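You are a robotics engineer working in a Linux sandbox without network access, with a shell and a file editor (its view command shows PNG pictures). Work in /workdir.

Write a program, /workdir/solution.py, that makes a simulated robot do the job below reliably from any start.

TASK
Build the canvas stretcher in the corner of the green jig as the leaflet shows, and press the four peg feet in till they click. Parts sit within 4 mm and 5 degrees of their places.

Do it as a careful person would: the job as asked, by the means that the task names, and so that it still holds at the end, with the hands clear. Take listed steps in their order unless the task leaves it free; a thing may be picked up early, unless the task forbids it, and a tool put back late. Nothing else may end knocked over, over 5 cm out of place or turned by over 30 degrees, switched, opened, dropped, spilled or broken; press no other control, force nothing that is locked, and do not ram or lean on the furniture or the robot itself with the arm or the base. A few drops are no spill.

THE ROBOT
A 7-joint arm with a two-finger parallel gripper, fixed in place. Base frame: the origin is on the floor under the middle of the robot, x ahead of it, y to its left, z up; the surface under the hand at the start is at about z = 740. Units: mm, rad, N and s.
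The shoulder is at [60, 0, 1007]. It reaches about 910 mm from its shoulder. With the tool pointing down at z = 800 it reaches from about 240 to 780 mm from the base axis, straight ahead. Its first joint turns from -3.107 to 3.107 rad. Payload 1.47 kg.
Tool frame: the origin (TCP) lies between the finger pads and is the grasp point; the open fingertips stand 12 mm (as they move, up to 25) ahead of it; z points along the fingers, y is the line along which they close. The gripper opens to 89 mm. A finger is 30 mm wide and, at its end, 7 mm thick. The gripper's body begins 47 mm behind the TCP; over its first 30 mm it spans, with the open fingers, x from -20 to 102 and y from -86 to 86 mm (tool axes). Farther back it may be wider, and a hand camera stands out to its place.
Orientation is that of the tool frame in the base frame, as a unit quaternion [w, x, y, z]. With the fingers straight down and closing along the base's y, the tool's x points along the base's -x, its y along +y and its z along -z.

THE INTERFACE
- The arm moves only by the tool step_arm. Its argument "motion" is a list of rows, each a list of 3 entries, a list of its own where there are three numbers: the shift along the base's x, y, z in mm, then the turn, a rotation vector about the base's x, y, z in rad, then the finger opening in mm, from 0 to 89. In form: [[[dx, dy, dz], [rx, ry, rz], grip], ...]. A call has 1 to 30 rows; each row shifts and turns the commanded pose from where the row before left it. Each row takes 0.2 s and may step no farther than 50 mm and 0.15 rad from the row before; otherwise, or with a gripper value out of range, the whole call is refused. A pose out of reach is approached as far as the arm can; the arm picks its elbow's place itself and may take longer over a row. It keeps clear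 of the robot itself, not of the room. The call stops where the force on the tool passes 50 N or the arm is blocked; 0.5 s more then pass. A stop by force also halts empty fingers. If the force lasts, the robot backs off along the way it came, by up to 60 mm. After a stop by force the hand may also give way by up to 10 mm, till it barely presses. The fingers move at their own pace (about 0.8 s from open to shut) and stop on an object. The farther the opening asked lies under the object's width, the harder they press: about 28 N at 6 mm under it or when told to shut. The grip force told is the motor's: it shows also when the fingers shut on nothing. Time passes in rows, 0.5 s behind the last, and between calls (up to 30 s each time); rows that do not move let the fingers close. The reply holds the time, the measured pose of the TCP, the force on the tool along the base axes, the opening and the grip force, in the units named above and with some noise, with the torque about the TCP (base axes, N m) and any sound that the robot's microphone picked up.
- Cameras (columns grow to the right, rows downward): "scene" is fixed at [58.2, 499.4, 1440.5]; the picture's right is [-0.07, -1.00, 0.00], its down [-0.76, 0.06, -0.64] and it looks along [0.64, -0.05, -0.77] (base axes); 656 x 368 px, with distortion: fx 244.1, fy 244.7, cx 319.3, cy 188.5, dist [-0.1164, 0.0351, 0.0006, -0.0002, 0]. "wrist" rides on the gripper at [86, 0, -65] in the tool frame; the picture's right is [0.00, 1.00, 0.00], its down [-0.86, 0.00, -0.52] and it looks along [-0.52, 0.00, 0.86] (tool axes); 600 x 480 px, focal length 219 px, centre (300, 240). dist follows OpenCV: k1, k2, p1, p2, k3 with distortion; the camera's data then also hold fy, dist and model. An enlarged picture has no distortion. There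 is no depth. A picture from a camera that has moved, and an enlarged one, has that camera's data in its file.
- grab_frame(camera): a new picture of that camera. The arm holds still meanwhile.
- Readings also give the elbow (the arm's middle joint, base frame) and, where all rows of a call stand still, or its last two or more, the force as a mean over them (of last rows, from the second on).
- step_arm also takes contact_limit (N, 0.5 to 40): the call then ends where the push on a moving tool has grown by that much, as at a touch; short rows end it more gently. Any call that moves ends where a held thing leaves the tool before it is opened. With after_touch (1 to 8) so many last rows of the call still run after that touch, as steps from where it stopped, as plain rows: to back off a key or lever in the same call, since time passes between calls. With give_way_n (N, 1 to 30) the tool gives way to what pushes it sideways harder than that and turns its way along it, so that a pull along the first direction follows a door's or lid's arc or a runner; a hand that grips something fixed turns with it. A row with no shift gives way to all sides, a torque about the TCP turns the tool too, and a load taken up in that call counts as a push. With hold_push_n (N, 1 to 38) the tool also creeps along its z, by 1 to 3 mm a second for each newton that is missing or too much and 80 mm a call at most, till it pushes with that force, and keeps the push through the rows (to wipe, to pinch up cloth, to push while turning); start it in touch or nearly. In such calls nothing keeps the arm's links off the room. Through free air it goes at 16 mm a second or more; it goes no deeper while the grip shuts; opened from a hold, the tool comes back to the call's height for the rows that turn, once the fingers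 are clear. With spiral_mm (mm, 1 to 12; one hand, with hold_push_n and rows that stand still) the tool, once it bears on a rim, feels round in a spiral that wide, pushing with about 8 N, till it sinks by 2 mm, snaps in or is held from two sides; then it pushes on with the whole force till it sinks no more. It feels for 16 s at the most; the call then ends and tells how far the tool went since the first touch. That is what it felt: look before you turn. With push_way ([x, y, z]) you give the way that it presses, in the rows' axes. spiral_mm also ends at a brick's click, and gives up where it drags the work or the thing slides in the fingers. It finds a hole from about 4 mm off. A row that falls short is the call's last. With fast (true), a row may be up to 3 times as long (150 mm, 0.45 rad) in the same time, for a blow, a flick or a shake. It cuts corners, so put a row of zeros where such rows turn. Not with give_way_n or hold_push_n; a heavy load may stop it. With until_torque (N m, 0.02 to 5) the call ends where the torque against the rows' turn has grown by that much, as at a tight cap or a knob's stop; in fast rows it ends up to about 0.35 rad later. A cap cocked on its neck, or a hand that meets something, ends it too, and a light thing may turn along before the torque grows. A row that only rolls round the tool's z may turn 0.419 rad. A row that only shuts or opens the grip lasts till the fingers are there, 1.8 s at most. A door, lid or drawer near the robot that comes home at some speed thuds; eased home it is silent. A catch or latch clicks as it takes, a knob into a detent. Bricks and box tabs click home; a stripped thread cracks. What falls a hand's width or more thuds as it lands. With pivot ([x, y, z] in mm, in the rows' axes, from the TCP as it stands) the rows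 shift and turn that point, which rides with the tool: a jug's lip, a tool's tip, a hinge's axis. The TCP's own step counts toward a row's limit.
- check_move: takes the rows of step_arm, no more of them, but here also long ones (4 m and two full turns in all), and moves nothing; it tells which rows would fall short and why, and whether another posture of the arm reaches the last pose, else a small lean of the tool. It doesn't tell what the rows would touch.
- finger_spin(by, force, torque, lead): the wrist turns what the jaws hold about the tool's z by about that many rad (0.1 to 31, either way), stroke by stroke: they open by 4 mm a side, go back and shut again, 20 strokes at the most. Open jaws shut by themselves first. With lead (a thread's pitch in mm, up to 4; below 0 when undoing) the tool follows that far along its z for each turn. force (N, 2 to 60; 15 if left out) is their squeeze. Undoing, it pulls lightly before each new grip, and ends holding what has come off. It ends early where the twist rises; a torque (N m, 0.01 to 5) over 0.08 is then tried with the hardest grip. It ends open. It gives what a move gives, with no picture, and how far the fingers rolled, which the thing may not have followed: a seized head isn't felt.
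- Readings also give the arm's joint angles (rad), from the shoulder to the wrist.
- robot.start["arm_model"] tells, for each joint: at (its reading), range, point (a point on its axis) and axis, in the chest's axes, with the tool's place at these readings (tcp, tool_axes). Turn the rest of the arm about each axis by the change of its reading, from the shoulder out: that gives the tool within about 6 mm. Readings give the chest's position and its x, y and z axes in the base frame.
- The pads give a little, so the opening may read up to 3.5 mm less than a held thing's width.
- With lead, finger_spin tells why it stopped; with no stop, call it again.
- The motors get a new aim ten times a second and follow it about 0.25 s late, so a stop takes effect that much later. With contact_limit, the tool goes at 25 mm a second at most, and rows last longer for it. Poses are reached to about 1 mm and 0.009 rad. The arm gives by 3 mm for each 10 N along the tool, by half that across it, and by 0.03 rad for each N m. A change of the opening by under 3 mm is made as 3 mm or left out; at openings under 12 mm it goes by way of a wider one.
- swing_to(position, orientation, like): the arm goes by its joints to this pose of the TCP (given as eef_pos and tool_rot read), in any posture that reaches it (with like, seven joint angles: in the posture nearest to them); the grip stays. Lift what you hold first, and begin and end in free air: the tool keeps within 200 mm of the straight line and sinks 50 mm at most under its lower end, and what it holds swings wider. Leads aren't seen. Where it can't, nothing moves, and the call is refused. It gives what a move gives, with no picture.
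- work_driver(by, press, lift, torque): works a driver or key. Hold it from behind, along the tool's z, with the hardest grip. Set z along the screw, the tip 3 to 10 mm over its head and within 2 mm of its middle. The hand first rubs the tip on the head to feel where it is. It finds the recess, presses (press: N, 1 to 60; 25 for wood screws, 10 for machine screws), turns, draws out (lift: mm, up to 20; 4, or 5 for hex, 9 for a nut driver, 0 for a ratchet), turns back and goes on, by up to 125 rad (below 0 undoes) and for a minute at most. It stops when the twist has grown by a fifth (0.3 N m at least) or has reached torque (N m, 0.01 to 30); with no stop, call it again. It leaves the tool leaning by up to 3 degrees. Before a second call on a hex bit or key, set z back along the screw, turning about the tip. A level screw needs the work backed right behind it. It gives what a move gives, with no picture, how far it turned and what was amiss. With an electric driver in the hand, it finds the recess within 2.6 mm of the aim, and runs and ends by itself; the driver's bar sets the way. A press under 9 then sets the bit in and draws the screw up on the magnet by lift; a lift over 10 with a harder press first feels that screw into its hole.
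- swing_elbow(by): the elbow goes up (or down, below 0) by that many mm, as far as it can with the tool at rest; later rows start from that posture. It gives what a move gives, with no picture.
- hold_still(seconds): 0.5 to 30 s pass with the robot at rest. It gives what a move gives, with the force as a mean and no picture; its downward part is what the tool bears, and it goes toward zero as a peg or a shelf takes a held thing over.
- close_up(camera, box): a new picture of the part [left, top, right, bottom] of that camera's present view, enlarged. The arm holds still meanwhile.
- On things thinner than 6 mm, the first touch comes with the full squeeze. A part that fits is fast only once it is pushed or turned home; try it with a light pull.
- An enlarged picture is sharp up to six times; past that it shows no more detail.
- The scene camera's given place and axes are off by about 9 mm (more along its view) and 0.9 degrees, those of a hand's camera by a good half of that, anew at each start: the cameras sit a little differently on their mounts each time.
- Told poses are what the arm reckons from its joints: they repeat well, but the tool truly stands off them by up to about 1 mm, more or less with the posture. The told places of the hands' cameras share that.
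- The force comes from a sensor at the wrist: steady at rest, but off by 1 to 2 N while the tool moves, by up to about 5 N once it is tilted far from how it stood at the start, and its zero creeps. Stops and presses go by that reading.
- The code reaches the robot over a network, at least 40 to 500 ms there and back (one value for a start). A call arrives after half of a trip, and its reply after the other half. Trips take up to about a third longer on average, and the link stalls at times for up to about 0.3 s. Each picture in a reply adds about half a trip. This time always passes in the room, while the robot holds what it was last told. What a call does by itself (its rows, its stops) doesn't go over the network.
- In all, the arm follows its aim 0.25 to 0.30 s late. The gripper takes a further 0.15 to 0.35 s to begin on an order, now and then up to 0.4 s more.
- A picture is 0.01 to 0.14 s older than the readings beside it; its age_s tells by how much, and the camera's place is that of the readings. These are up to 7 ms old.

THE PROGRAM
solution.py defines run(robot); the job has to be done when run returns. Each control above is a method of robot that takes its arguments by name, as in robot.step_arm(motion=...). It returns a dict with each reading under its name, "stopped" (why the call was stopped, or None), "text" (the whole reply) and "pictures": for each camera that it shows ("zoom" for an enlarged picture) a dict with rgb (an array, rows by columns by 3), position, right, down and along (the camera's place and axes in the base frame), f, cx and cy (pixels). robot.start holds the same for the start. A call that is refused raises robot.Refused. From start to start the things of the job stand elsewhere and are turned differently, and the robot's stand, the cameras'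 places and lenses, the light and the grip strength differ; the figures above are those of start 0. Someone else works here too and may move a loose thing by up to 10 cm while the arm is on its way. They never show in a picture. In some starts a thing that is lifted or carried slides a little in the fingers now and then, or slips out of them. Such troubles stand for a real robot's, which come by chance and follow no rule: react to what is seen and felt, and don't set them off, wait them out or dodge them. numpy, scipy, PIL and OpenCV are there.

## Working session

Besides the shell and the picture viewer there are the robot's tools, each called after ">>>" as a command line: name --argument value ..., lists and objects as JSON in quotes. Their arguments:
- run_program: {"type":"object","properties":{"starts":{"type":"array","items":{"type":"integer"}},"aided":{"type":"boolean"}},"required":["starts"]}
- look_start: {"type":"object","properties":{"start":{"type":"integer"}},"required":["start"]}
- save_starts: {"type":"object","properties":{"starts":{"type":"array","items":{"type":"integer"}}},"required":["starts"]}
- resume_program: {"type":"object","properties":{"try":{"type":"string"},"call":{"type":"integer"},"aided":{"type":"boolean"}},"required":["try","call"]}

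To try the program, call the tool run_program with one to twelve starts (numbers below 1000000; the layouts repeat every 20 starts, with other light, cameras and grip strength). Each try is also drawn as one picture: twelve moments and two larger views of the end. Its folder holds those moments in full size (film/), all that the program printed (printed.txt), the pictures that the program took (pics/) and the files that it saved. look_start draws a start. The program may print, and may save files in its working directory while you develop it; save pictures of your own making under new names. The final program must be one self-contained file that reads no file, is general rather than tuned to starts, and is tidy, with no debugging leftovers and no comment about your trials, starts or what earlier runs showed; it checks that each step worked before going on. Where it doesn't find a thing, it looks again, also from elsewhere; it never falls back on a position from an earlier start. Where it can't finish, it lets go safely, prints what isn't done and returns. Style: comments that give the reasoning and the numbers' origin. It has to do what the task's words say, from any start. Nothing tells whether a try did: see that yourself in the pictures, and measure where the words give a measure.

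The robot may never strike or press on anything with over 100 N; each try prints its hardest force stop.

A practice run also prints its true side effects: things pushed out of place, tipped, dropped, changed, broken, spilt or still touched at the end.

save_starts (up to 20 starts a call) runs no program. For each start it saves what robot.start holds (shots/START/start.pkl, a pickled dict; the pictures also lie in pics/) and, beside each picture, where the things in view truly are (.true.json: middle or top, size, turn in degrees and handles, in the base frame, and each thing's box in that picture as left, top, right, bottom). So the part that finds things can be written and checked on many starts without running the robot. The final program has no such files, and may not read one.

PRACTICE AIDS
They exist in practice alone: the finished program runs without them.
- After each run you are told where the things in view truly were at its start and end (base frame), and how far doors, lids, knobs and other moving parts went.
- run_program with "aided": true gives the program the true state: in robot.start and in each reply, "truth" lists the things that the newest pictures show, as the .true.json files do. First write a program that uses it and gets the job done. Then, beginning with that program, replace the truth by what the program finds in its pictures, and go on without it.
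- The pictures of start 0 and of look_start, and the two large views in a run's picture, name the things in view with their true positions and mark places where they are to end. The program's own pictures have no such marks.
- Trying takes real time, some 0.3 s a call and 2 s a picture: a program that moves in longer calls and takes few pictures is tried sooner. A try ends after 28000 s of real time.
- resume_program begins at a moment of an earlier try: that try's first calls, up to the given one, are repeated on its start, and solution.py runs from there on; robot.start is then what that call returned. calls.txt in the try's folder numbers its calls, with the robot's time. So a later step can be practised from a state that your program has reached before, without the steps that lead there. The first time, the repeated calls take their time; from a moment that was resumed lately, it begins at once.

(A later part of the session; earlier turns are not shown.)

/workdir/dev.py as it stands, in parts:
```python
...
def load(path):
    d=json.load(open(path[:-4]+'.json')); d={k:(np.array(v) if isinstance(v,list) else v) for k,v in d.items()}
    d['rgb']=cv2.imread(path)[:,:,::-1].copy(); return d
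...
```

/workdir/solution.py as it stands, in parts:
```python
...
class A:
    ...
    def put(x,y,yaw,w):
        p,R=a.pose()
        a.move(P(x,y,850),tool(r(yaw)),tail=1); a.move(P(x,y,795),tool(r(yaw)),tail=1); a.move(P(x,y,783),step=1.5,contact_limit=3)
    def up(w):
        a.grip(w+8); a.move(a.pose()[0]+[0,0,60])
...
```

```bash
cd /workdir
cat > parts/1_geom.py <<'E'
"""Build the canvas stretcher in the corner of the green jig and press its four peg feet in.

The leaflet's order is kept: a long bar into the corner, the two short bars, the cross brace,
the second long bar, the pegs. Every part is found with the wrist camera by fitting a model of
it to the pictures, is looked at again just before it is gripped, and is measured once it has
been let go. Units are mm, rad and N.
"""
import itertools

import cv2
import numpy as np
from scipy.ndimage import gaussian_filter1d
from scipy.optimize import least_squares
from scipy.spatial.transform import Rotation

DEG = np.pi / 180
X, Y, Z = np.eye(3)


class Trouble(Exception):
    """A step did not work; the text says what was amiss."""


# ---------------------------------------------------------------------------------------------
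# Poses and boxes
# ---------------------------------------------------------------------------------------------

def rot(turn):
    return cv2.Rodrigues(np.asarray(turn, float))[0]


def turn_between(start, end):
    """The rotation vector, in the base's axes, that takes one orientation to another."""
    return Rotation.from_matrix(end @ start.T).as_rotvec()


def length(vector):
    return float(np.linalg.norm(vector))


def unit(vectors):
    return vectors / np.maximum(np.linalg.norm(vectors, axis=-1, keepdims=True), 1e-9)


def wrap(angle):
    return (angle + np.pi) % (2 * np.pi) - np.pi


def bearing(vector):
    return float(np.arctan2(vector[1], vector[0]))


class Pose:
    """A frame: its origin p and its axes, the columns of R. Called on points, it maps them out."""

    def __init__(self, p, R=np.eye(3)):
        self.p, self.R = np.array(p, float), np.array(R, float)
        self.x, self.y, self.z = self.R.T

    def __call__(self, points):
        return np.asarray(points, float) @ self.R.T + self.p

    def __matmul__(self, other):
        return Pose(self(other.p), self.R @ other.R)

    def local(self, points):
        return (np.asarray(points, float) - self.p) @ self.R

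    def inverse(self):
        return Pose(-self.p @ self.R, self.R.T)

    def moved(self, shift, turn=(0, 0, 0)):
        """Shifted, and turned about its own origin, along the base's axes."""
        return Pose(self.p + shift, rot(turn) @ self.R)

    def at_height(self, z):
        return Pose([self.p[0], self.p[1], z], self.R)

    def towards(self, other, share):
        return self.moved(share * (other.p - self.p), share * turn_between(self.R, other.R))


def level(p, yaw=0.0):
    return Pose(p, rot(yaw * Z))


def along_axis(p, axis):
    """A frame whose x is the given axis and whose y is level."""
    x = unit(np.asarray(axis, float))
    y = unit(np.cross(Z, x)) if abs(x[2]) < 0.9999 else Y
    return Pose(p, np.column_stack([x, y, np.cross(x, y)]))


def boxes(pose, spans):
    """Boxes from spans (x0, x1, y0, y1, z0, z1) in a frame: rows of middle, 3 axes, half sizes."""
    spans = np.array(spans, float).reshape(-1, 3, 2)
    result = np.empty((len(spans), 5, 3))
    result[:, 0] = pose(spans.mean(2))
    result[:, 1:4] = pose.R.T
    result[:, 4] = np.abs(spans[:, :, 1] - spans[:, :, 0]) / 2
    return result


def joined(box_sets):
    return np.concatenate([np.empty((0, 5, 3)), *box_sets])


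def corners(box_set):
    signs = np.array(list(itertools.product((-1, 1), repeat=3)))
    return (box_set[:, None, 0] + (signs * box_set[:, None, 4]) @ box_set[:, 1:4]).reshape(-1, 3)


def gap(first, second, most=60.0):
    """The least gap between two sets of boxes by separating axes; below 0 where they overlap."""
    apart = first[:, None, 0] - second[None, :, 0]
    outside = np.abs(np.einsum("nmk,mak->nma", apart, second[:, 1:4])) - second[:, 4]
    i, j = np.nonzero(outside.max(2) - np.linalg.norm(first[:, 4], axis=1)[:, None] < most)
    if not len(i):
        return most
    a, b = first[i], second[j]
    across = np.cross(a[:, 1:4, None], b[:, None, 1:4]).reshape(-1, 9, 3)
    across[np.linalg.norm(across, axis=2) < 1e-4] = Z
    axes = np.concatenate([a[:, 1:4], b[:, 1:4], unit(across)], axis=1)
    free = np.abs(axes @ apart[i, j][:, :, None])
    for box in (a, b):
        free -= np.abs(axes @ box[:, 1:4].transpose(0, 2, 1)) @ box[:, 4, :, None]
    return min(most, float(free.max(1).min()))


def blocked(eye, points, box_set, grow=0.0):
    """Which points cannot be seen from the eye because a box is in the way."""
    hidden = np.zeros(len(points), bool)
    for box in box_set:
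        start = box[1:4] @ (eye - box[0])
        way = (points - eye) @ box[1:4].T
        way[np.abs(way) < 1e-9] = 1e-9
        one, other = (-box[4] - grow - start) / way, (box[4] + grow - start) / way
        enter, leave = np.minimum(one, other).max(1), np.maximum(one, other).min(1)
        hidden |= (enter < leave) & (enter < 1) & (leave > 0)
    return hidden


def inside(points, box_set):
    offsets = np.einsum("nmk,mak->nma", points[:, None] - box_set[None, :, 0], box_set[:, 1:4])
    return (np.abs(offsets) < box_set[:, 4]).all(2).any(1)


E
cat > parts/2_arm.py <<'E'
# ---------------------------------------------------------------------------------------------
# The hand and the arm
# ---------------------------------------------------------------------------------------------

OPEN = 89.0
PAD_HALF_WIDTH, PAD_THICKNESS = 15.0, 7.0
# The wrist camera in the tool frame (columns: right, down, along) and its picture, as specified.
CAMERA = Pose([86, 0, -65], np.array([[0, 1, 0], [-0.856, 0, -0.517], [-0.517, 0, 0.856]]).T)
PICTURE_SIZE, FOCAL_LENGTH = np.array([600, 480]), 219.0
# The hand's outline in the tool frame, measured in side views of it: the body in two steps,
# the box on its back, then the camera's stalk and the camera.
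HAND_BODY = [(-23, 29, -52, 52, -90, -47), (-38, 38, -52, 52, -185, -90), (-58, -30, -18, 18, -121, -82)]
HAND_CAMERA = [(30, 90, -7, 7, -128, -85), (73, 111, -15, 15, -102, -66)]


def tip(opening):
    """How far the fingertips stand ahead of the TCP: they swing on links. Measured by touch."""
    return float(np.interp(opening, [0, 22, 34, 44, 60, 89], [24.6, 25.4, 25.0, 24.0, 21.3, 12.5]))


def fingertip_spans(opening):
    """The two pads and the narrower plates behind them, which end 10 mm short of the tips."""
    half, end = opening / 2, tip(opening)
    return [span for side in (-1, 1) for span in (
        (-PAD_HALF_WIDTH, PAD_HALF_WIDTH, side * half, side * (half + PAD_THICKNESS), end - 40, end),
        (-10, 10, side * half, side * (half + 13.5), end - 48, end - 10))]


def link_spans(opening):
    """The links that carry the fingers; they bulge outward towards the body."""
    half, end = opening / 2, tip(opening)
    return [span for side in (-1, 1) for span in (
        (-15, 15, side * min(half, 14), side * (half + 32), end - 75, end - 43),
        (-9, 9, side * 30, side * min(half + 53, 88), end - 100, end - 56))]


def hand_boxes(pose, opening):
    return boxes(pose, fingertip_spans(opening) + link_spans(opening) + HAND_BODY + HAND_CAMERA)


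def aimed(heading, lean=0.0):
    """A tool orientation: the camera looks along the heading, and the fingers lean that way."""
    return rot(heading * Z) @ rot(-lean * Y) @ np.diag([-1.0, 1.0, -1.0])


class Arm:
    """The robot's controls, with a model of its joints to choose postures by."""

    def __init__(self, robot):
        self.robot = robot
        model, chest = robot.start["arm_model"], np.array(robot.start["chest position"])
        self.model_angles, self.ranges = np.array(model["at"]), np.array(model["range"])
        self.points, self.axes = np.array(model["point"]) + chest, unit(np.array(model["axis"]))
        self.model_tool = Pose(np.array(model["tcp"]) + chest, np.array(model["tool_axes"]).T)
        self.shoulder = self.points[0]
        self.reply = robot.start
        # Rows add to the commanded pose, which is not told, so it is kept track of here.
        self.aim, self.opening = self.pose, OPEN

    @property
    def pose(self):
        w, x, y, z = self.reply["tool_rot"]
        return Pose(self.reply["eef_pos"], Rotation.from_quat([x, y, z, w]).as_matrix())

    @property
    def angles(self):
        return np.array(self.reply["joint angles"])

    @property
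    def width(self):
        return self.reply["width"]

    def outward(self, point):
        """The level direction from the shoulder to a point."""
        return unit((point - self.shoulder) * [1, 1, 0])

    def forward(self, angles):
        """The tool's pose, and a point and the axis of each joint, at these joint angles."""
        R, shift = np.eye(3), np.zeros(3)
        points, axes = np.empty((7, 3)), np.empty((7, 3))
        for i, turn in enumerate(angles - self.model_angles):
            points[i], axes[i] = R @ self.points[i] + shift, R @ self.axes[i]
            R = R @ rot(turn * self.axes[i])
            shift = points[i] - R @ self.points[i]
        return Pose(shift, R) @ self.model_tool, points, axes

    def solve(self, goal, seed):
        """Joint angles for a pose by damped Newton steps. Joint 3, the elbow's swing, stays put."""
        angles, free = np.array(seed, float), [0, 1, 3, 4, 5, 6]
        for _ in range(40):
            tool, points, axes = self.forward(angles)
            # 300 mm, about a link's length, count as much as a radian.
            error = np.r_[(goal.p - tool.p) / 300, turn_between(tool.R, goal.R)]
            if np.abs(error).max() < 2e-3:
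                return wrap(angles)
            jacobian = np.vstack([np.cross(axes, tool.p - points).T / 300, axes.T])[:, free]
            step = jacobian.T @ np.linalg.solve(jacobian @ jacobian.T + 2e-3 * np.eye(6), error)
            angles[free] += step * min(1.0, 0.5 / np.abs(step).max())
        return None

    def strain(self, angles):
        """How awkward a posture is; infinite where it leaves no room for the small moves."""
        if angles is None:
            return np.inf
        room = np.minimum(angles - self.ranges[:, 0], self.ranges[:, 1] - angles)
        # By the arm model the elbow is straight at 0.4 rad of joint 4, and the wrist at 0 of joint 6.
        if room.min() < 0.15 or angles[3] < 0.65:
            return np.inf
        return float(2 * np.maximum(0.6 - room, 0).sum() + abs(angles[2]) + 0.15 * abs(angles[4])
                     + 2 * max(1.0 - angles[3], 0) + 2 * max(0.4 - abs(angles[5]), 0) + 0.3 * (angles[5] < 0))

    def postures(self, goal):
        """The postures that reach a pose, the easiest first; the elbow swings out only if it must."""
        azimuth, found = bearing(self.outward(goal.p)), []
        for swings in ((0.0,), (-0.7, 0.7)):
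            for swing, (roll, bend) in itertools.product(swings, ((0, 1.0), (-1.5, 1.2), (1.5, 1.2), (0, -0.8))):
                angles = self.solve(goal, [azimuth, 0.3, swing, 1.8, roll, bend, 0.0])
                if np.isfinite(self.strain(angles)) and all(length(angles - other) > 0.1 for other in found):
                    found.append(angles)
            if found:
                break
        return sorted(found, key=self.strain)

    def link_boxes(self, angles):
        """The wrist and the forearm as boxes: their housings are about 90 mm thick."""
        tool, points, _ = self.forward(angles)
        chain = [tool([0, 0, -185]), tool([0, 0, -250]), points[5], points[3]]
        return joined(boxes(along_axis(a, b - a), [(-back, length(b - a) + 40, -45, 45, -45, 45)])
                      for a, b, back in zip(chain, chain[1:], (0, 40, 40)))

    def _rows(self, path, opening):
        return [[(b.p - a.p).tolist(), turn_between(a.R, b.R).tolist(), float(opening)]
                for a, b in zip([self.aim] + path, path)]

    def line(self, goal, step=40.0, start=None):
        """Poses along the straight way to a goal, within a row's limits of 50 mm and 0.15 rad."""
        start = start or self.aim
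        count = int(np.ceil(max(length(goal.p - start.p) / step, length(turn_between(start.R, goal.R)) / 0.13, 1)))
        return [start.towards(goal, (i + 1) / count) for i in range(count)]

    def can_follow(self, path):
        """Asks the robot whether it could follow a path; it takes 30 rows, but long ones."""
        keep = np.unique(np.linspace(0, len(path) - 1, 30).round().astype(int))
        reply = self.robot.check_move(motion=self._rows([path[i] for i in keep], self.opening))
        return "would fall short" not in reply

    def follow(self, path, touch=None):
        """Follows a path. Returns True if it ended early at a touch of that many newtons."""
        limit = {} if touch is None else {"contact_limit": float(touch)}
        for first in range(0, len(path), 30):
            part, start = path[first:first + 30], self.aim
            self.reply = self.robot.step_arm(motion=self._rows(part, self.opening), **limit)
            stopped = self.reply["stopped"] or self.reply.get("out of reach, approached as far as the arm can")
            if not stopped:
                self.aim = part[-1]
            elif "as much as was asked" in stopped:
                # The commanded pose is then on the rows' line, level with where the tool got to.
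                way = part[-1].p - start.p
                self.aim = start.towards(part[-1], (self.pose.p - start.p) @ way / max(way @ way, 1e-9))
                return True
            else:
                self.aim = self.pose
                raise Trouble(stopped)
        return False

    def move(self, goal, step=40.0, touch=None):
        return self.follow(self.line(goal, step), touch)

    def shift(self, by, step=40.0, touch=None):
        return self.move(self.aim.moved(by), step, touch)

    def settle(self, goal, within=0.3):
        """Friction in the joints leaves the tool up to 1 mm off; this takes the rest out."""
        for _ in range(4):
            off, turn = goal.p - self.pose.p, turn_between(self.pose.R, goal.R)
            if length(off) < within and length(turn) < within / 50:
                break
            self.move(self.aim.moved(0.8 * off, 0.8 * turn))

    def swing(self, goal, posture):
        x, y, z, w = Rotation.from_matrix(goal.R).as_quat().tolist()
        self.reply = self.robot.swing_to(position=goal.p.tolist(), orientation=[w, x, y, z], like=posture.tolist())
        self.aim = self.pose
        if self.reply["stopped"]:
            raise Trouble(self.reply["stopped"])

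    def grip(self, opening):
        """Opens or shuts the fingers and returns the width that they come to."""
        if abs(opening - self.opening) > 0.5:
            self.opening = opening
            self.follow([self.aim])
        return self.width


E
python3 - <<'E'
import sys,pickle,numpy as np,cv2,json
sys.path.insert(0,'.')
# colour statistics of the jig in the start pictures
for i in range(0,20):
    d=pickle.load(open(f'shots/{i}/start.pkl','rb'))
    out=[]
    for c in ('scene','wrist'):
        im=d['pictures'][c]['rgb'].astype(float)+4
        a=np.log(im[...,0]/im[...,1]);b=np.log(im[...,2]/im[...,1])
        m=(a<-.2)&(b<0)&(im[...,1]>40)
        if m.sum()>50: out.append('%5d a%s b%s G%d'%(m.sum(),np.percentile(a[m],[10,50,90]).round(2),np.percentile(b[m],[10,50,90]).round(2),np.median(im[...,1][m])))
    print(i,*out)
E
```

```text
0  7545 a[-0.37 -0.33 -0.29] b[-0.13 -0.1  -0.09] G112 30856 a[-0.4  -0.36 -0.31] b[-0.15 -0.13 -0.11] G107
1 10074 a[-0.3  -0.27 -0.24] b[-0.21 -0.2  -0.18] G146  6202 a[-0.23 -0.21 -0.2 ] b[-0.32 -0.3  -0.28] G128
2  6748 a[-0.36 -0.32 -0.29] b[-0.19 -0.17 -0.15] G128 43126 a[-0.4  -0.34 -0.3 ] b[-0.19 -0.16 -0.14] G123
3 18424 a[-0.43 -0.39 -0.36] b[-0.12 -0.1  -0.09] G113 29039 a[-0.37 -0.33 -0.3 ] b[-0.15 -0.13 -0.11] G131
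4  9927 a[-0.32 -0.29 -0.25] b[-0.18 -0.16 -0.14] G124 35850 a[-0.38 -0.34 -0.3 ] b[-0.19 -0.17 -0.15] G115
5  6646 a[-0.35 -0.32 -0.28] b[-0.21 -0.17 -0.15] G131 45978 a[-0.38 -0.35 -0.31] b[-0.15 -0.13 -0.11] G116
6  4437 a[-0.45 -0.39 -0.33] b[-0.14 -0.11 -0.08] G124 52038 a[-0.44 -0.4  -0.35] b[-0.12 -0.1  -0.08] G125
7  5912 a[-0.41 -0.36 -0.3 ] b[-0.21 -0.15 -0.13] G117 40083 a[-0.34 -0.29 -0.26] b[-0.18 -0.15 -0.14] G118
8 13592 a[-0.35 -0.32 -0.26] b[-0.17 -0.14 -0.12] G135 25109 a[-0.35 -0.29 -0.25] b[-0.18 -0.16 -0.14] G133
9  5441 a[-0.36 -0.32 -0.28] b[-0.23 -0.18 -0.17] G124 35770 a[-0.38 -0.34 -0.3 ] b[-0.14 -0.12 -0.11] G121
10  9678 a[-0.33 -0.28 -0.24] b[-0.24 -0.19 -0.17] G94 17130 a[-0.35 -0.29 -0.24] b[-0.22 -0.18 -0.15] G105
11  8630 a[-0.38 -0.34 -0.3 ] b[-0.18 -0.15 -0.13] G121 29707 a[-0.4  -0.35 -0.3 ] b[-0.2  -0.17 -0.15] G95
12 11140 a[-0.28 -0.25 -0.22] b[-0.2  -0.18 -0.16] G144 11454 a[-0.3  -0.25 -0.22] b[-0.21 -0.19 -0.18] G139
13  7476 a[-0.4  -0.36 -0.31] b[-0.12 -0.09 -0.07] G144 39892 a[-0.4  -0.35 -0.31] b[-0.13 -0.11 -0.08] G125
14 10496 a[-0.35 -0.31 -0.26] b[-0.25 -0.23 -0.21] G110 41467 a[-0.33 -0.29 -0.26] b[-0.19 -0.17 -0.16] G102
15  3531 a[-0.41 -0.37 -0.31] b[-0.17 -0.12 -0.1 ] G127 29073 a[-0.44 -0.39 -0.35] b[-0.11 -0.09 -0.07] G122
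16  8322 a[-0.33 -0.29 -0.26] b[-0.19 -0.17 -0.15] G130 40428 a[-0.35 -0.31 -0.28] b[-0.15 -0.13 -0.12] G133
17  9756 a[-0.32 -0.29 -0.24] b[-0.24 -0.22 -0.2 ] G144 38275 a[-0.32 -0.29 -0.23] b[-0.25 -0.23 -0.21] G152
18 11720 a[-0.31 -0.28 -0.26] b[-0.24 -0.22 -0.21] G120 22690 a[-0.37 -0.34 -0.31] b[-0.22 -0.19 -0.17] G108
19  9521 a[-0.37 -0.32 -0.27] b[-0.2  -0.15 -0.13] G98 20114 a[-0.36 -0.31 -0.26] b[-0.22 -0.19 -0.16] G91
```

```bash
cd /workdir; cat > parts/3_things.py <<'E'
# ---------------------------------------------------------------------------------------------
# The things of the job. Sizes were measured in enlarged, rectified pictures.
# ---------------------------------------------------------------------------------------------

TABLE_GUESS = 740.0     # as specified; a touch on the jig tells the true height

# The jig's frame lies in the middle of its plate's top: x along the long fence, away from the
# corner, and y towards the long fence. "Left" is the short fence's side, "far" the long fence's.
PLATE, FENCE = 20.0, 8.0
JIG_PLATE = (-150, 150, -140, 140, -PLATE, 0)
JIG_FENCES = [(-150, 150, 123, 140, 0, FENCE), (-150, -133, 41, 123, 0, FENCE)]
BOARD, RACK = 6.0, 19.0     # tops of the blue boards and of the brown peg rack, over the table

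# Colour weights that fall from inside to outside across each sort of edge.
WOOD_EDGE, GREEN_EDGE = np.array([0.9, 0.3, -0.2]), np.array([-1.0, 1.0, 0.0])
FENCE_ON_GREEN, FENCE_ON_TABLE = np.array([1.0, -1.0, 0.0]), np.array([0.2, -1.0, -0.2])


class Edges:
    """Points on the edges of a model, each with the way along its edge and the way out."""

    def __init__(self, *rows):
        self.rows = np.concatenate(rows)
        self.points, self.along, self.out, self.colour = self.rows[:, :12].reshape(-1, 4, 3).transpose(1, 0, 2)
        self.group = self.rows[:, 12].astype(int)

    def only(self, keep):
        return Edges(self.rows[keep])


def edge(start, end, out, colour, group, spacing=4.0):
    """Rows for Edges along a line. The last 2 mm are left out: corners are blurred round."""
    start, end = np.array(start, float), np.array(end, float)
    along = unit(end - start)
    places = np.linspace(2, length(end - start) - 2, max(int(length(end - start) / spacing), 4))
    return np.array([[*(start + place * along), *along, *out, *colour, group] for place in places])


def rim(middle, radius, group):
    """Rows for Edges round a hole in a face that looks along z."""
    ways = [rot(angle * Z) @ X for angle in np.arange(0, 360, 20) * DEG]
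    return np.array([[*(middle + radius * way), *np.cross(Z, way), *-way, *WOOD_EDGE, group] for way in ways])


# Only top edges that stand out against the table or the plate when seen from over the jig.
JIG_EDGES = Edges(
    edge((-150, -140, 0), (150, -140, 0), -Y, GREEN_EDGE, 0, 6),
    edge((150, -140, 0), (150, 115, 0), X, GREEN_EDGE, 1, 6),
    edge((-150, -140, 0), (-150, 33, 0), -X, GREEN_EDGE, 2, 6),
    edge((-150, 140, FENCE), (150, 140, FENCE), Y, FENCE_ON_TABLE, 3, 6),
    edge((-150, 41, FENCE), (-150, 140, FENCE), -X, FENCE_ON_TABLE, 4, 6))

THICK, HOLE_RADIUS = 18.0, 3.35


class BarKind:
    """A sort of bar. Its frame: x along it, y across it, z out of its broad face."""

    def __init__(self, name, count, overall, body, width, hole=None):
        self.name, self.count, self.width, self.hole = name, count, width, hole
        self.half, self.half_body = overall / 2, body / 2
        self.spans = [(-self.half_body, self.half_body, -width / 2, width / 2, -THICK / 2, THICK / 2)]
        if body < overall:      # the tenons are a third as thick as the bar
            self.spans.append((-self.half, self.half, -width / 2, width / 2, -3, 3))
        self.hole_height = self.spans[-1][5]
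        self.flat, self.on_edge = self._edges(Y, Z), self._edges(Z, Y)

    def _edges(self, across, up):
        """The outline of the face that is up. Groups: 0 and 1 the sides, 2 and 3 the ends, 4 and 5 the holes."""
        body, tenon = np.array(self.spans[0][1::2]), np.array(self.spans[-1][1::2])
        rows = []
        for group, side in enumerate((-1, 1)):
            rim_of_body = body * (side * across + up)
            rows.append(edge(rim_of_body - body * X, rim_of_body + body * X, side * across, WOOD_EDGE, group))
            # Tenons taper over their last 5 mm, by 2 mm on each face.
            end = side * tenon * X + (tenon - 2 * (len(self.spans) - 1)) * up
            half_end = np.maximum(tenon - 1, 3) * across
            rows.append(edge(end - half_end, end + half_end, side * X, WOOD_EDGE, 2 + group, 2.5))
            if self.half - self.half_body > 20:
                rim_of_tenon = tenon * (side * across + up)
                rows += [edge(rim_of_tenon + way * (self.half_body + 3) * X, rim_of_tenon + way * (self.half - 4) * X,
                              side * across, WOOD_EDGE, group) for way in (-1, 1)]
            if self.hole and up is Z:
                rows.append(rim(np.array([side * self.hole, 0, self.hole_height]), HOLE_RADIUS, 4 + group))
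        return Edges(*rows)


LONG = BarKind("long bar", 2, overall=254, body=254, width=34, hole=110)
SHORT = BarKind("short bar", 2, overall=203, body=135.5, width=34, hole=85)
BRACE = BarKind("cross brace", 1, overall=157, body=135.5, width=24)


class Bar:
    """A bar where it was last seen. Its z points up, or its y where it stands on its edge."""

    def __init__(self, kind, pose, on_edge=False):
        self.kind, self.pose, self.on_edge = kind, pose, on_edge
        self.name = kind.name
        self.edges = kind.on_edge if on_edge else kind.flat

    def boxes(self, pose=None):
        return boxes(pose or self.pose, self.kind.spans)


# A peg's frame: x from its head to its pin, the origin midway along its body. Rows: x, radius.
PEG_PROFILE = np.array([(-13.5, 8.4), (-12.9, 9.0), (-10.0, 9.0), (-6.5, 6.75), (6.0, 6.75), (9.5, 9.5), (13.5, 9.5),
                        (13.5, 2.9), (23.0, 2.9), (24.5, 1.6)])
PEG_HEAD, PEG_SEAT, PEG_POINT, PEG_RADIUS = -13.5, 13.5, 24.5, 9.5


class Peg:
    """A peg foot where it was last seen."""

    name = "peg foot"

    def __init__(self, pose):
        self.pose = pose

    def boxes(self, pose=None):
        return boxes(pose or self.pose, [(PEG_HEAD, PEG_SEAT, -9.5, 9.5, -9.5, 9.5), (PEG_SEAT, PEG_POINT, -3, 3, -3, 3)])


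E
cat > parts/4_vision.py <<'E'
# ---------------------------------------------------------------------------------------------
# Pictures
# ---------------------------------------------------------------------------------------------

class Shot:
    """A picture with its camera. The mount is the error of the camera's told place, in its own axes."""

    def __init__(self, picture, mount=np.zeros(6), hand=None):
        self.rgb = picture["rgb"].astype(np.float32)
        self.told = Pose(picture["position"], np.column_stack([picture[k] for k in ("right", "down", "along")]))
        self.focal = np.array([picture["f"], picture.get("fy", picture["f"])])
        self.centre = np.array([picture["cx"], picture["cy"]]) - 0.5    # pixels count from their middles
        self.radial = picture["dist"][:2] if "dist" in picture else None
        self.hand = joined([]) if hand is None else hand
        self.remount(mount)

    def remount(self, mount):
        self.camera = self.told @ Pose(mount[:3], rot(mount[3:]))
        self.eye = self.camera.p

    def project(self, points):
        local = self.camera.local(points)
        flat = local[..., :2] / np.maximum(local[..., 2:], 1.0)
        if self.radial is not None:
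            square = np.minimum((flat ** 2).sum(-1, keepdims=True), 3.0)
            flat = flat * (1 + self.radial[0] * square + self.radial[1] * square ** 2)
        return flat * self.focal + self.centre

    def scale(self, points):
        """Pixels to the millimetre at these points."""
        return self.focal[0] / np.maximum(self.camera.local(points)[..., 2], 1.0)

    def rays(self, pixels):
        flat = (np.asarray(pixels, float) - self.centre) / self.focal
        return unit(np.concatenate([flat, np.ones_like(flat[..., :1])], -1)) @ self.camera.R.T

    def on_plane(self, pixels, z):
        rays = self.rays(pixels)
        return self.eye + rays * (z - self.eye[2]) / np.minimum(rays[..., 2:], -0.05)

    def sample(self, pixels, image=None):
        """The picture, or a map of its size, at a grid of pixels."""
        pixels = np.clip(pixels, -9, 9999).astype(np.float32)
        return cv2.remap(self.rgb if image is None else image, pixels, None, cv2.INTER_LINEAR, borderMode=cv2.BORDER_REPLICATE)

    def sees(self, points, border=3, grow=3.0):
        """Which points lie in the picture and not behind the hand."""
        pixels = self.project(points)
        within = ((pixels > border) & (pixels < np.array(self.rgb.shape[1::-1]) - 1 - border)).all(-1)
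        return within & ~blocked(self.eye, points, self.hand, grow)


class Plan:
    """A picture redrawn as a map of a level plane: x runs along the columns, y along the rows."""

    def __init__(self, shot, frame, span, cell):
        self.shot, self.frame, self.cell, self.origin = shot, frame, cell, np.array([span[0], span[2]])
        grid = np.stack(np.meshgrid(np.arange((span[1] - span[0]) // cell), np.arange((span[3] - span[2]) // cell)), -1)
        points = self.place(grid)
        self.rgb = shot.sample(shot.project(points))
        # What the hand hides is worked out for every third cell only, to save time.
        seen = shot.sees(points[::3, ::3].reshape(-1, 3), grow=6.0).reshape(points[::3, ::3].shape[:2])
        self.seen = np.kron(seen, np.ones((3, 3), bool))[:grid.shape[0], :grid.shape[1]]

    def place(self, cells):
        flat = self.origin + np.asarray(cells, float) * self.cell
        return self.frame(np.concatenate([flat, np.zeros_like(flat[..., :1])], -1))


def tints(rgb, blur=1.0):
    """Red over green, blue over green, and green, as logarithms: shade leaves the first two alone."""
    logs = np.log(cv2.GaussianBlur(rgb, (0, 0), blur) + 4)
    return np.stack([logs[..., 0] - logs[..., 1], logs[..., 2] - logs[..., 1], logs[..., 1]], -1)


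def is_green(tint):
    """The jig's green. The sum of the two tints is the same under a warm or a cold light."""
    return (tint[..., 0] + tint[..., 1] < -0.33) & (tint[..., 0] < -0.08) & (tint[..., 2] > np.log(35))


def patches(mask, least, opening=3, closing=1):
    """The outlines of a mask's patches of at least so many cells, the largest first."""
    mask = cv2.morphologyEx(mask.astype(np.uint8), cv2.MORPH_OPEN, np.ones((opening, opening), np.uint8))
    mask = cv2.morphologyEx(mask, cv2.MORPH_CLOSE, np.ones((closing, closing), np.uint8))
    outlines = cv2.findContours(mask, cv2.RETR_EXTERNAL, cv2.CHAIN_APPROX_NONE)[0]
    return sorted((o[:, 0] for o in outlines if cv2.contourArea(o) >= least), key=cv2.contourArea, reverse=True)


def rectangle(points):
    """The least rectangle round level points: its frame and its half sizes."""
    middle, size, angle = cv2.minAreaRect(points[:, :2].astype(np.float32))
    return level([*middle, points[0, 2]], angle * DEG), np.array(size) / 2


class Matches:
    """For each visible point of a model's edges, the picture's edge nearest across it."""

    def __init__(self, shot, edges, pose, reach, cover):
        points = pose(edges.points)
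        visible = shot.sees(points, border=5) & ~blocked(shot.eye, points, cover, -0.3)
        self.shot, self.edges, points = shot, edges.only(visible), points[visible]
        self.pixels = shot.project(points)
        along = unit(shot.project(points + self.edges.along @ pose.R.T) - self.pixels)
        self.normals = along[:, ::-1] * [1, -1]
        outward = shot.project(points + self.edges.out @ pose.R.T) - self.pixels
        self.normals *= np.sign((self.normals * outward).sum(1))[:, None]
        self.scale = shot.scale(points)
        self.contrast = np.zeros(len(points))
        if len(points):
            self._search(along, reach)

    def _search(self, along, reach):
        # The reach covers 12 samples either way, half a pixel apart at the least.
        stride = np.maximum(reach * self.scale / 12, 0.5)[:, None]
        steps = np.arange(-18, 19)
        line = self.pixels[:, None] + (steps * stride)[..., None] * self.normals[:, None]
        colours = sum(self.shot.sample(line + shift * along[:, None]) for shift in (-1.2, 0, 1.2)) / 3
        signal = (colours * self.edges.colour[:, None]).sum(2)
        sigma = max(1.0, 1.0 / np.median(stride))
        fall = -gaussian_filter1d(signal, sigma, axis=1, order=1) * sigma * 2.5
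        fall /= gaussian_filter1d(colours.max(2), 3 * sigma, axis=1) + 25
        # Of several edges the nearer is preferred, and a strong one does not win by strength alone.
        peak = (fall >= np.roll(fall, 1, 1)) & (fall > np.roll(fall, -1, 1)) & (np.abs(steps) <= 14)
        best = np.argmax(peak * np.sqrt(np.clip(fall, 0, 0.3)) * np.exp(-(steps / 14.0) ** 2), axis=1).clip(1, 35)
        before, at, after = (fall[np.arange(len(fall)), best + k] for k in (-1, 0, 1))
        offset = steps[best] + np.clip(0.5 * (before - after) / np.minimum(before - 2 * at + after, -1e-9), -1, 1)
        self.pixels = self.pixels + offset[:, None] * stride * self.normals
        self.contrast = at * peak.any(1)

    def misses(self, pose):
        """How far, in mm, the model's edges lie off the matched ones."""
        return ((self.shot.project(pose(self.edges.points)) - self.pixels) * self.normals).sum(1) / self.scale

    def weighted(self, pose):
        # Grain and the table's stripes give contrasts of about 0.03; real edges have 0.06 and more.
        return self.misses(pose) * np.clip((self.contrast - 0.03) / 0.08, 0, 1)


ANY_WAY, LEVEL_WAYS = [0, 1, 2, 3, 4, 5], [0, 1, 5]


def nudged(pose, ways, amounts):
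    """A pose shifted (ways 0 to 2) and turned (3 to 5; in hundredths of a radian) along the base's axes."""
    change = np.zeros(6)
    change[ways] = amounts
    return pose.moved(change[:3], change[3:] / 100)


def fit_edges(shots, edges, pose, cover, ways=ANY_WAY, reaches=(7, 4, 2, 1.2)):
    """Pulls a model onto the pictures. cover(pose) gives the boxes that may hide its edges.

    Returns the pose, and for each group of edges in view the share of it that was found.
    """
    for reach in reaches:
        found = [Matches(shot, edges, pose, reach, cover(pose)) for shot in shots]

        def misses(amounts, found=found, pose=pose):
            trial = nudged(pose, ways, amounts)
            # The small last term keeps a way that the pictures say nothing about where it is.
            return np.concatenate([matches.weighted(trial) for matches in found] + [0.03 * amounts])

        best = least_squares(misses, np.zeros(len(ways)), loss="cauchy", f_scale=reach / 4, max_nfev=8, xtol=1e-3)
        pose = nudged(pose, ways, best.x)
    groups = np.concatenate([matches.edges.group for matches in found])
    good = np.concatenate([(np.abs(m.misses(pose)) < 0.6 + 0.6 / m.scale) & (m.contrast > 0.045) for m in found])
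    return pose, {g: float(good[groups == g].mean()) for g in np.unique(groups) if (groups == g).sum() >= 4}


def spot_jig(shots, top):
    """The frame and half sizes of the largest green patch within the arm's reach, or None."""
    plans = [Plan(shot, level([0, 0, top]), (-700, 1000, -1000, 1000), 3.0) for shot in shots]
    green = np.any([is_green(tints(plan.rgb)) & plan.seen for plan in plans], axis=0)
    found = patches(green, 300 * 280 / 3 / 3.0 ** 2)    # a third of the plate is enough
    return rectangle(plans[0].place(found[0])) if found else None


def orient_jig(shot, patch):
    """The jig's rough pose from its green patch: the way round that puts the fences on brown."""
    tint = tints(shot.rgb)
    fences = np.array([[(x, 131.5, FENCE) for x in range(-140, 141, 20)] + [(-141.5, y, FENCE) for y in range(50, 121, 10)]])
    # The fence hides 17 mm of the plate's far side, so the patch lies 8.5 mm off the middle.
    trials = [patch @ level([0, 0, 0], quarter * np.pi / 2) @ level([0, 8.5, 0]) for quarter in range(4)]
    return max(trials, key=lambda pose: np.median(shot.sample(shot.project(pose(fences)), tint)[..., 0]))


def calibrate(shots, jig):
    """The camera's mount error and the jig's pose, from pictures of the jig with the hand turned.

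    An error of the mount turns with the hand while the jig stays, which tells the two apart.
    """
    mount, cover = np.zeros(6), joined([])
    own = [fit_edges([shot], JIG_EDGES, jig, lambda _: cover, reaches=(20, 12, 6, 3, 1.5))[0] for shot in shots]
    found = [Matches(shot, JIG_EDGES, pose, 1.5, cover) for shot, pose in zip(shots, own)]

    def misses(values):
        mount[:] = values[:6] / [1, 1, 1, 100, 100, 100]
        for shot in shots:
            shot.remount(mount)
        trial = nudged(jig, LEVEL_WAYS, values[6:])
        return np.concatenate([matches.weighted(trial) for matches in found] + [0.02 * values])

    best = least_squares(misses, np.zeros(9), loss="soft_l1", f_scale=0.5).x
    error = float(np.median(np.abs(misses(best))))
    return mount, nudged(jig, LEVEL_WAYS, best[6:]), error


E
cat > parts/5_bench.py <<'E'
# ---------------------------------------------------------------------------------------------
# The bench: what is where, and how to get about over it
# ---------------------------------------------------------------------------------------------

class Bench:
    """Keeps the places of all things, moves the arm clear of them and takes pictures of them."""

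    def __init__(self, robot):
        self.robot, self.arm = robot, Arm(robot)
        self.mount = np.zeros(6)
        self.table = TABLE_GUESS
        self.jig = None
        self.fixtures, self.cloths = {}, {}     # boxes of boards, rack and leaflet, and of the cloths
        self.loose, self.built = [], []         # parts still to be fitted, and parts on the jig
        self.held = None                        # the part in the fingers and its pose in the tool frame

    # ----- room to move

    def jig_boxes(self):
        return boxes(self.jig, [JIG_PLATE] + JIG_FENCES) if self.jig else joined([])

    def solids(self, but=None):
        """The boxes of all that is hard, the table's top included."""
        table = boxes(level([0, 0, self.table]), [(-2000, 2000, -2000, 2000, -200, 0)])
        parts = [part.boxes() for part in self.loose + self.built if part is not but]
        return joined([table, self.jig_boxes(), *self.fixtures.values(), *parts])

    def obstacles(self):
        return joined([self.solids(), *self.cloths.values()])

    def load_boxes(self, pose):
        """The hand, and what it holds, at a pose."""
        hand = hand_boxes(pose, self.arm.width)
        return joined([hand, self.held[0].boxes(pose @ self.held[1])]) if self.held else hand

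    def posture_for(self, pose, obstacles=None):
        """The easiest posture for a pose in which the arm keeps 15 mm off everything, or None."""
        obstacles = self.obstacles() if obstacles is None else obstacles
        return next((angles for angles in self.arm.postures(pose) if gap(self.arm.link_boxes(angles), obstacles) > 15), None)

    # ----- getting about with an empty hand

    def travel(self, goal, posture):
        """Takes the empty hand to a pose in free air: straight if it is near, else up, over and down."""
        arm, obstacles = self.arm, self.obstacles()
        line = arm.line(goal)
        if (np.abs(posture - arm.angles).max() < 0.9
                and all(gap(self.load_boxes(pose), obstacles) > 8 for pose in line[:-1]) and arm.can_follow(line)):
            arm.follow(line)
            return
        for height in self.table + np.array([110, 150, 200, 260]):
            (start, first), (end, last) = self._raised(arm.aim, arm.angles, height), self._raised(goal, posture, height)
            if first is None or last is None or not self._swing_is_clear(first, last, obstacles):
                continue
            if length(start.p - arm.aim.p) > 2:
                arm.move(start)
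            try:
                arm.swing(end, last)
            except self.robot.Refused:
                continue
            if length(goal.p - end.p) > 2:
                arm.move(goal)
            return
        raise Trouble("no clear way for the arm")

    def _raised(self, pose, posture, height):
        """A pose raised to a height, and its posture; a stretched arm draws in as it rises."""
        if pose.p[2] >= height:
            return pose, posture
        for share in (0.0, 0.4):
            raised = pose.at_height(height).moved(-share * (height - pose.p[2]) * self.arm.outward(pose.p))
            angles = self.arm.solve(raised, posture)
            if np.isfinite(self.arm.strain(angles)) and np.abs(angles - posture).max() < 1.5:
                return raised, angles
        return None, None

    def _swing_is_clear(self, first, last, obstacles):
        for angles in np.linspace(first, last, 4 + int(np.abs(last - first).max() / 0.15)):
            moving = joined([self.load_boxes(self.arm.forward(angles)[0]), self.arm.link_boxes(angles)])
            if gap(moving, obstacles) < 15:
                return False
        return True

    # ----- pictures

    def _shot(self, picture):
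        hand = boxes(self.arm.pose, fingertip_spans(self.arm.width) + link_spans(self.arm.width) + HAND_BODY[:1])
        return Shot(picture, self.mount, hand)

    def shoot(self, points=None):
        """A picture from the wrist camera, enlarged to just hold the given points."""
        if points is not None:
            local = (self.arm.pose @ CAMERA @ Pose(self.mount[:3], rot(self.mount[3:]))).local(points)
            pixels = FOCAL_LENGTH * local[:, :2] / np.maximum(local[:, 2:], 1.0) + PICTURE_SIZE / 2
            low, high = pixels.min(0).clip(0, PICTURE_SIZE), pixels.max(0).clip(0, PICTURE_SIZE)
            size = PICTURE_SIZE * max(((high - low + 12) / PICTURE_SIZE).max(), 1 / 6)     # sharp up to six times
            if size[0] < 0.9 * PICTURE_SIZE[0]:
                corner = ((low + high - size) / 2).clip(0, PICTURE_SIZE - size)
                box = [int(value) for value in (*corner, *(corner + size))]
                return self._shot(self.robot.close_up(camera="wrist", box=box)["pictures"]["zoom"])
        return self._shot(self.robot.grab_frame(camera="wrist")["pictures"]["wrist"])

    def go_to_view(self, eye, points, headings=None):
        """Puts the camera at the eye, or as near as it gets, with the points clear of the fingers."""
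        arm, obstacles = self.arm, self.obstacles()
        inward = -arm.outward(eye)
        if headings is None:
            headings = [bearing(np.cross(Z, arm.aim.y)), *(bearing(inward) + np.arange(-120, 121, 30) * DEG)]
        for drawn_in in (0, 40, 80, 140):
            place, options = eye + drawn_in * inward, []
            for heading, lean in itertools.product(headings, np.array([0, -15, -30, 15]) * DEG):
                R = aimed(heading, lean)
                pose = Pose(place - R @ CAMERA.p, R)
                local = (pose @ CAMERA).local(points)
                pixels = FOCAL_LENGTH * local[:, :2] / np.maximum(local[:, 2:], 1.0) + PICTURE_SIZE / 2
                # The fingers come into the picture below its row 275.
                lost = np.maximum([12, 12] - pixels, pixels - [588, 268]).clip(0).sum(1).mean()
                options.append((lost / 4 + length(turn_between(arm.aim.R, R)), pose))
            for _, pose in sorted(options, key=lambda option: option[0])[:14]:
                posture = self.posture_for(pose, obstacles) if gap(self.load_boxes(pose), obstacles) > 20 else None
                if posture is not None and arm.strain(posture) < 0.9:
                    self.travel(pose, posture)
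                    return
        raise Trouble("no place to look from")

    def look(self, eye, points, headings=None):
        self.go_to_view(eye, points, headings)
        return self.shoot(points)

    # ----- the jig and the camera

    def find_jig(self):
        """Finds the jig, feels its height, and uses it to learn how the wrist camera sits."""
        arm, top = self.arm, self.table + PLATE
        pictures = self.robot.start["pictures"]
        patch = spot_jig([Shot(pictures["scene"]), self._shot(pictures["wrist"])], top)
        arm.grip(OPEN)
        # Without a sight of it, the camera is taken round at half the arm's reach.
        eyes = ([patch[0].p] if patch else []) + [arm.shoulder * [1, 1, 0] + rot(a * DEG * Z) @ X * 380 for a in (0, 45, -45)]
        while eyes:
            below = np.r_[eyes.pop(0)[:2], top]
            self.go_to_view(below + 310 * Z, below + rot(bearing(arm.outward(below)) * Z)[:, :2].T.repeat(2, 0) * [[150], [-150]] * 1 if False else below + 170 * np.array([X, -X, Y, -Y]),
                            [bearing(-arm.outward(below))])
            shot = self.shoot()
            patch = spot_jig([shot], top)
            if patch and length(patch[0].p - below) < 60 and patch[1].min() > 120:
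                self.jig = orient_jig(shot, patch[0])
                break
            if patch and length(patch[0].p - below) > 20 and len(eyes) < 6:
                eyes.insert(0, patch[0].p)
        else:
            raise Trouble("the green jig is nowhere to be seen")
E
python3 - <<'E'
s=open('/workdir/parts/5_bench.py').read()
i=s.index("    def find_jig(self):")
s=s[:i]+'''    def find_jig(self):
        """Finds the jig in the first pictures, and then from above."""
        arm, top = self.arm, self.table + PLATE
        pictures = self.robot.start["pictures"]
        patch = spot_jig([Shot(pictures["scene"]), self._shot(pictures["wrist"])], top)
        arm.grip(OPEN)
        # Without a sight of it, the camera is taken round at about half the arm's reach.
        round_about = itertools.cycle(arm.shoulder + 380 * rot(angle * DEG * Z) @ X for angle in (0, 50, -50))
        for _ in range(7):
            below = np.r_[(patch[0].p if patch else next(round_about))[:2], top]
            self.go_to_view(below + 310 * Z, below + 150 * np.array([X, -X, Y, -Y]), [bearing(-arm.outward(below))])
            shot = self.shoot()
            patch = spot_jig([shot], top)
            if patch and length(patch[0].p - below) < 70 and patch[1].min() > 120:
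                self.jig = orient_jig(shot, patch[0])
                return shot
        raise Trouble("the green jig is nowhere to be seen")

    def calibrate(self, first_shot):
        """Feels the height of the jig's plate and learns from the jig how the wrist camera sits."""
        arm, outline = self.arm, corners(self.jig_boxes())
        above = Pose(self.jig([0, 0, tip(OPEN) + 70]), aimed(bearing(-self.jig.y)))
        self.travel(above, self.posture_for(above))
        arm.grip(40)
        arm.move(above.at_height(self.jig.p[2] + tip(40) + 15), step=20)
        if not arm.shift(-30 * Z, step=2, touch=2.5):
            raise Trouble("the jig's plate was not felt")
        self.jig = self.jig.at_height(arm.pose.p[2] - tip(arm.width))
        self.table = self.jig.p[2] - PLATE
        arm.shift(70 * Z)
        arm.grip(OPEN)
        shots = [first_shot]
        for height in (290, 320):
            for side in (-1, 1):
                heading = bearing(side * self.jig.x - 0.15 * self.jig.y)
                shots.append(self.look(self.jig([-50 * side, -10, height]), outline, [heading]))
            for shot in shots:
                shot.remount(np.zeros(6))
            self.mount, jig, error = calibrate(shots, self.jig)
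            if error < 0.6:
                self.jig = jig
                return
        raise Trouble("the pictures of the jig do not agree")

'''
open('/workdir/parts/5_bench.py','w').write(s)
E
cat > parts/dev_log.py <<'E'


# ---- development only
import os, pickle, time as _time
class LogRobot:
    def __init__(s, robot):
        s._r = robot; s.start = robot.start; s.Refused = robot.Refused; s.n = 0; s.shots = []; s.f = open('log.txt', 'w')
    def note(s, *a):
        print(*a, file=s.f, flush=True)
    def __getattr__(s, name):
        fn = getattr(s._r, name)
        def call(**k):
            try:
                r = fn(**k)
            except s.Refused as e:
                s.note('REFUSED', name, e); raise
            s.n += 1
            if name == 'step_arm':
                m = k['motion']; d = np.sum([x[0] for x in m], 0); w = np.sum([x[1] for x in m], 0)
                arg = 'n%d d%s w%.2f g%.0f %s' % (len(m), np.round(d, 1), np.linalg.norm(w), m[-1][2], {a: b for a, b in k.items() if a != 'motion'} or '')
            else:
                arg = '' if name in ('check_move', 'swing_to') else k
            if name == 'check_move':
                if 'would fall short' in r: s.note(s.n, name, r['text'][:160])
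            elif name in ('grab_frame', 'close_up'):
                s.note(s.n, name, arg)
            else:
                extra = {a: b for a, b in r.items() if a not in ('text', 'time', 'eef_pos', 'tool_rot', 'wrist_force', 'wrist_torque', 'width', 'grip_force', 'joint angles', 'elbow', 'chest position', 'chest axes', 'pictures', 'mean force', 'truth', 'stopped', 'stops so far') and not a.startswith('joints allow')}
                s.note(s.n, '%.0fs' % r['time'], name, arg, '->', r['eef_pos'], 'F', r['wrist_force'], 'w', r['width'], 'q', np.round(r['joint angles'], 1) if name == 'swing_to' else '', extra or '', ('TOUCH' if 'as was asked' in r['stopped'] else r['stopped'][:70]) if r['stopped'] else '')
            return r
        return call
_shot0 = Bench._shot
def _shot(self, picture):
    s = _shot0(self, picture)
    self.robot.shots.append(dict(n=self.robot.n, pic={k: v for k, v in picture.items() if k != 'rgb'}, hand=s.hand, mount=self.mount.copy(), tool=(self.arm.pose.p, self.arm.pose.R), width=self.arm.width,
                                 jig=None if self.jig is None else (self.jig.p, self.jig.R), png=cv2.imencode('.png', picture['rgb'])[1].tobytes()))
    return s
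Bench._shot = _shot
def dump(robot):
    pickle.dump(robot.shots, open('shots.pkl', 'wb'))
E
cat > parts/dev_collect.py <<'E'
def run(robot):
    robot = LogRobot(robot)
    try:
        b = Bench(robot)
        s = b.find_jig(); print('rough', b.jig.p.round(1), round(bearing(b.jig.x)/DEG,2))
        b.calibrate(s); print('jig', b.jig.p.round(2), round(bearing(b.jig.x)/DEG,2), b.mount.round(4), calibrate.__name__)
        b.fixtures['l']=boxes(b.jig@Pose([0,150,-20],rot(-27*DEG*X)),[(-320,320,0,100,0,300)])
        for side in (-1, 1):
            area = b.jig([(side*x, y, 0) for x in (150, 540) for y in (-200, 200)])
            for x,y in ((270,20),(400,-70)):
                b.look(b.jig([side*x, y, 320]), area)
    finally:
        dump(robot)
E
cat > build.sh <<'E'
#!/bin/bash
cd /workdir; cat parts/[1-9]_*.py "$@" > solution.py; python3 -c "import ast;ast.parse(open('solution.py').read())"
E
chmod +x build.sh; ./build.sh parts/dev_log.py parts/dev_collect.py
```

```text
(no output)
```

>>> run_program --starts '[0,5]'

```text
start 0: the program ran to its end; ended at 37 s after 23 calls; force stops 0; side effects: none; picture: runs/008_start0/film.png
truly, at the start (base frame, mm): long bar middle [172.0, 597.0, 755.0], turned -131.0 degrees; long bar middle [271.0, 517.0, 755.0], turned -131.0 degrees; cross brace middle [207.0, 541.0, 755.0], turned -131.0 degrees; short bar middle [582.0, 209.0, 755.0], turned -135.0 degrees; short bar middle [553.0, 92.0, 755.0], turned -128.0 degrees; peg foot middle [559.0, -9.0, 749.0], turned 0.0 degrees; peg foot middle [654.0, 60.0, 755.0], turned 54.0 degrees; peg foot middle [716.0, 296.0, 749.0], turned -76.0 degrees; peg foot middle [771.0, 242.0, 749.0], turned -43.0 degrees; corner jig middle [421.0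, 364.0, 754.0], turned -45.0 degrees; short bar board middle [626.0, 159.0, 749.0], turned -45.0 degrees
truly, at the end (base frame, mm): long bar middle [172.0, 597.0, 755.0], turned -131.0 degrees; long bar middle [271.0, 517.0, 755.0], turned -131.0 degrees; cross brace middle [207.0, 541.0, 755.0], turned -131.0 degrees; short bar middle [582.0, 209.0, 755.0], turned -135.0 degrees; short bar middle [553.0, 92.0, 755.0], turned -128.0 degrees; peg foot middle [559.0, -9.0, 749.0], turned 0.0 degrees; peg foot middle [654.0, 60.0, 755.0], turned 54.0 degrees; peg foot middle [716.0, 296.0, 749.0], turned -76.0 degrees; peg foot middle [771.0, 242.0, 749.0], turned -43.0 degrees; short bar board middle [626.0, 159.0, 749.0], turned -45.0 degrees; red painting t-shirt middle [909.0, 90.0, 775.0], its own corners (two of the hem, then the upper outer ends) [[884.0, 30.0, 741.0], [886.0, 99.0, 741.0], [991.0, 157.0, 741.0], [954.0, 80.0, 741.0]], the middle of its top edge [935.0, 86.0, 817.0], 17% lying open
rough [420.5 369.5 760. ] -45.0
jig [420.79 364.92 760.24] -44.4 [ 3.0798e+00  1.7681e+00  5.1096e+00 -1.2000e-03  3.2000e-03 -7.1000e-03] calibrate

start 5: the program ran to its end; ended at 34 s after 23 calls; force stops 0; side effects: none; picture: runs/008_start5/film.png
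truly, at the start (base frame, mm): long bar middle [406.0, 316.0, 755.0], turned 178.0 degrees; long bar middle [459.0, 189.0, 755.0], turned -176.0 degrees; cross brace middle [431.0, 251.0, 755.0], turned -176.0 degrees; short bar middle [459.0, -264.0, 755.0], turned -180.0 degrees; short bar middle [289.0, -327.0, 749.0], turned 96.0 degrees; peg foot middle [397.0, -454.0, 749.0], turned 105.0 degrees; peg foot middle [394.0, -312.0, 755.0], turned -1.0 degrees; peg foot middle [609.0, -294.0, 749.0], turned 142.0 degrees; peg foot middle [594.0, -399.0, 749.0], turned -87.0 degrees; corner jig middle [455.0, -40.0, 754.0], turned -90.0 degrees; long bar board middle [451.0, 252.0, 743.0], turned -86.0 degrees; stretcher leaflet middle [719.0, -4.0, 873.0], turned -88.0 degrees
truly, at the end (base frame, mm): long bar middle [406.0, 316.0, 755.0], turned 178.0 degrees; long bar middle [459.0, 189.0, 755.0], turned -176.0 degrees; cross brace middle [431.0, 251.0, 755.0], turned -176.0 degrees; short bar middle [459.0, -264.0, 755.0], turned -180.0 degrees; short bar middle [289.0, -327.0, 749.0], turned 96.0 degrees; peg foot middle [397.0, -454.0, 749.0], turned 105.0 degrees; peg foot middle [394.0, -312.0, 755.0], turned -1.0 degrees; peg foot middle [609.0, -294.0, 749.0], turned 142.0 degrees; peg foot middle [594.0, -399.0, 749.0], turned -87.0 degrees; short bar board middle [455.0, -330.0, 749.0], turned -90.0 degrees; red painting t-shirt middle [606.0, -578.0, 775.0], its own corners (two of the hem, then the upper outer ends) [[547.0, -603.0, 741.0], [597.0, -556.0, 741.0], [712.0, -589.0, 741.0], [631.0, -618.0, 741.0]], the middle of its top edge [622.0, -600.0, 817.0], 17% lying open
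rough [462. -40. 760.] -90.0
jig [453.72 -40.22 758.5 ] -88.95 [ 1.3789e+00  6.4555e+00  8.2018e+00  2.7000e-03  4.5000e-03 -1.7400e-02] calibrate
```

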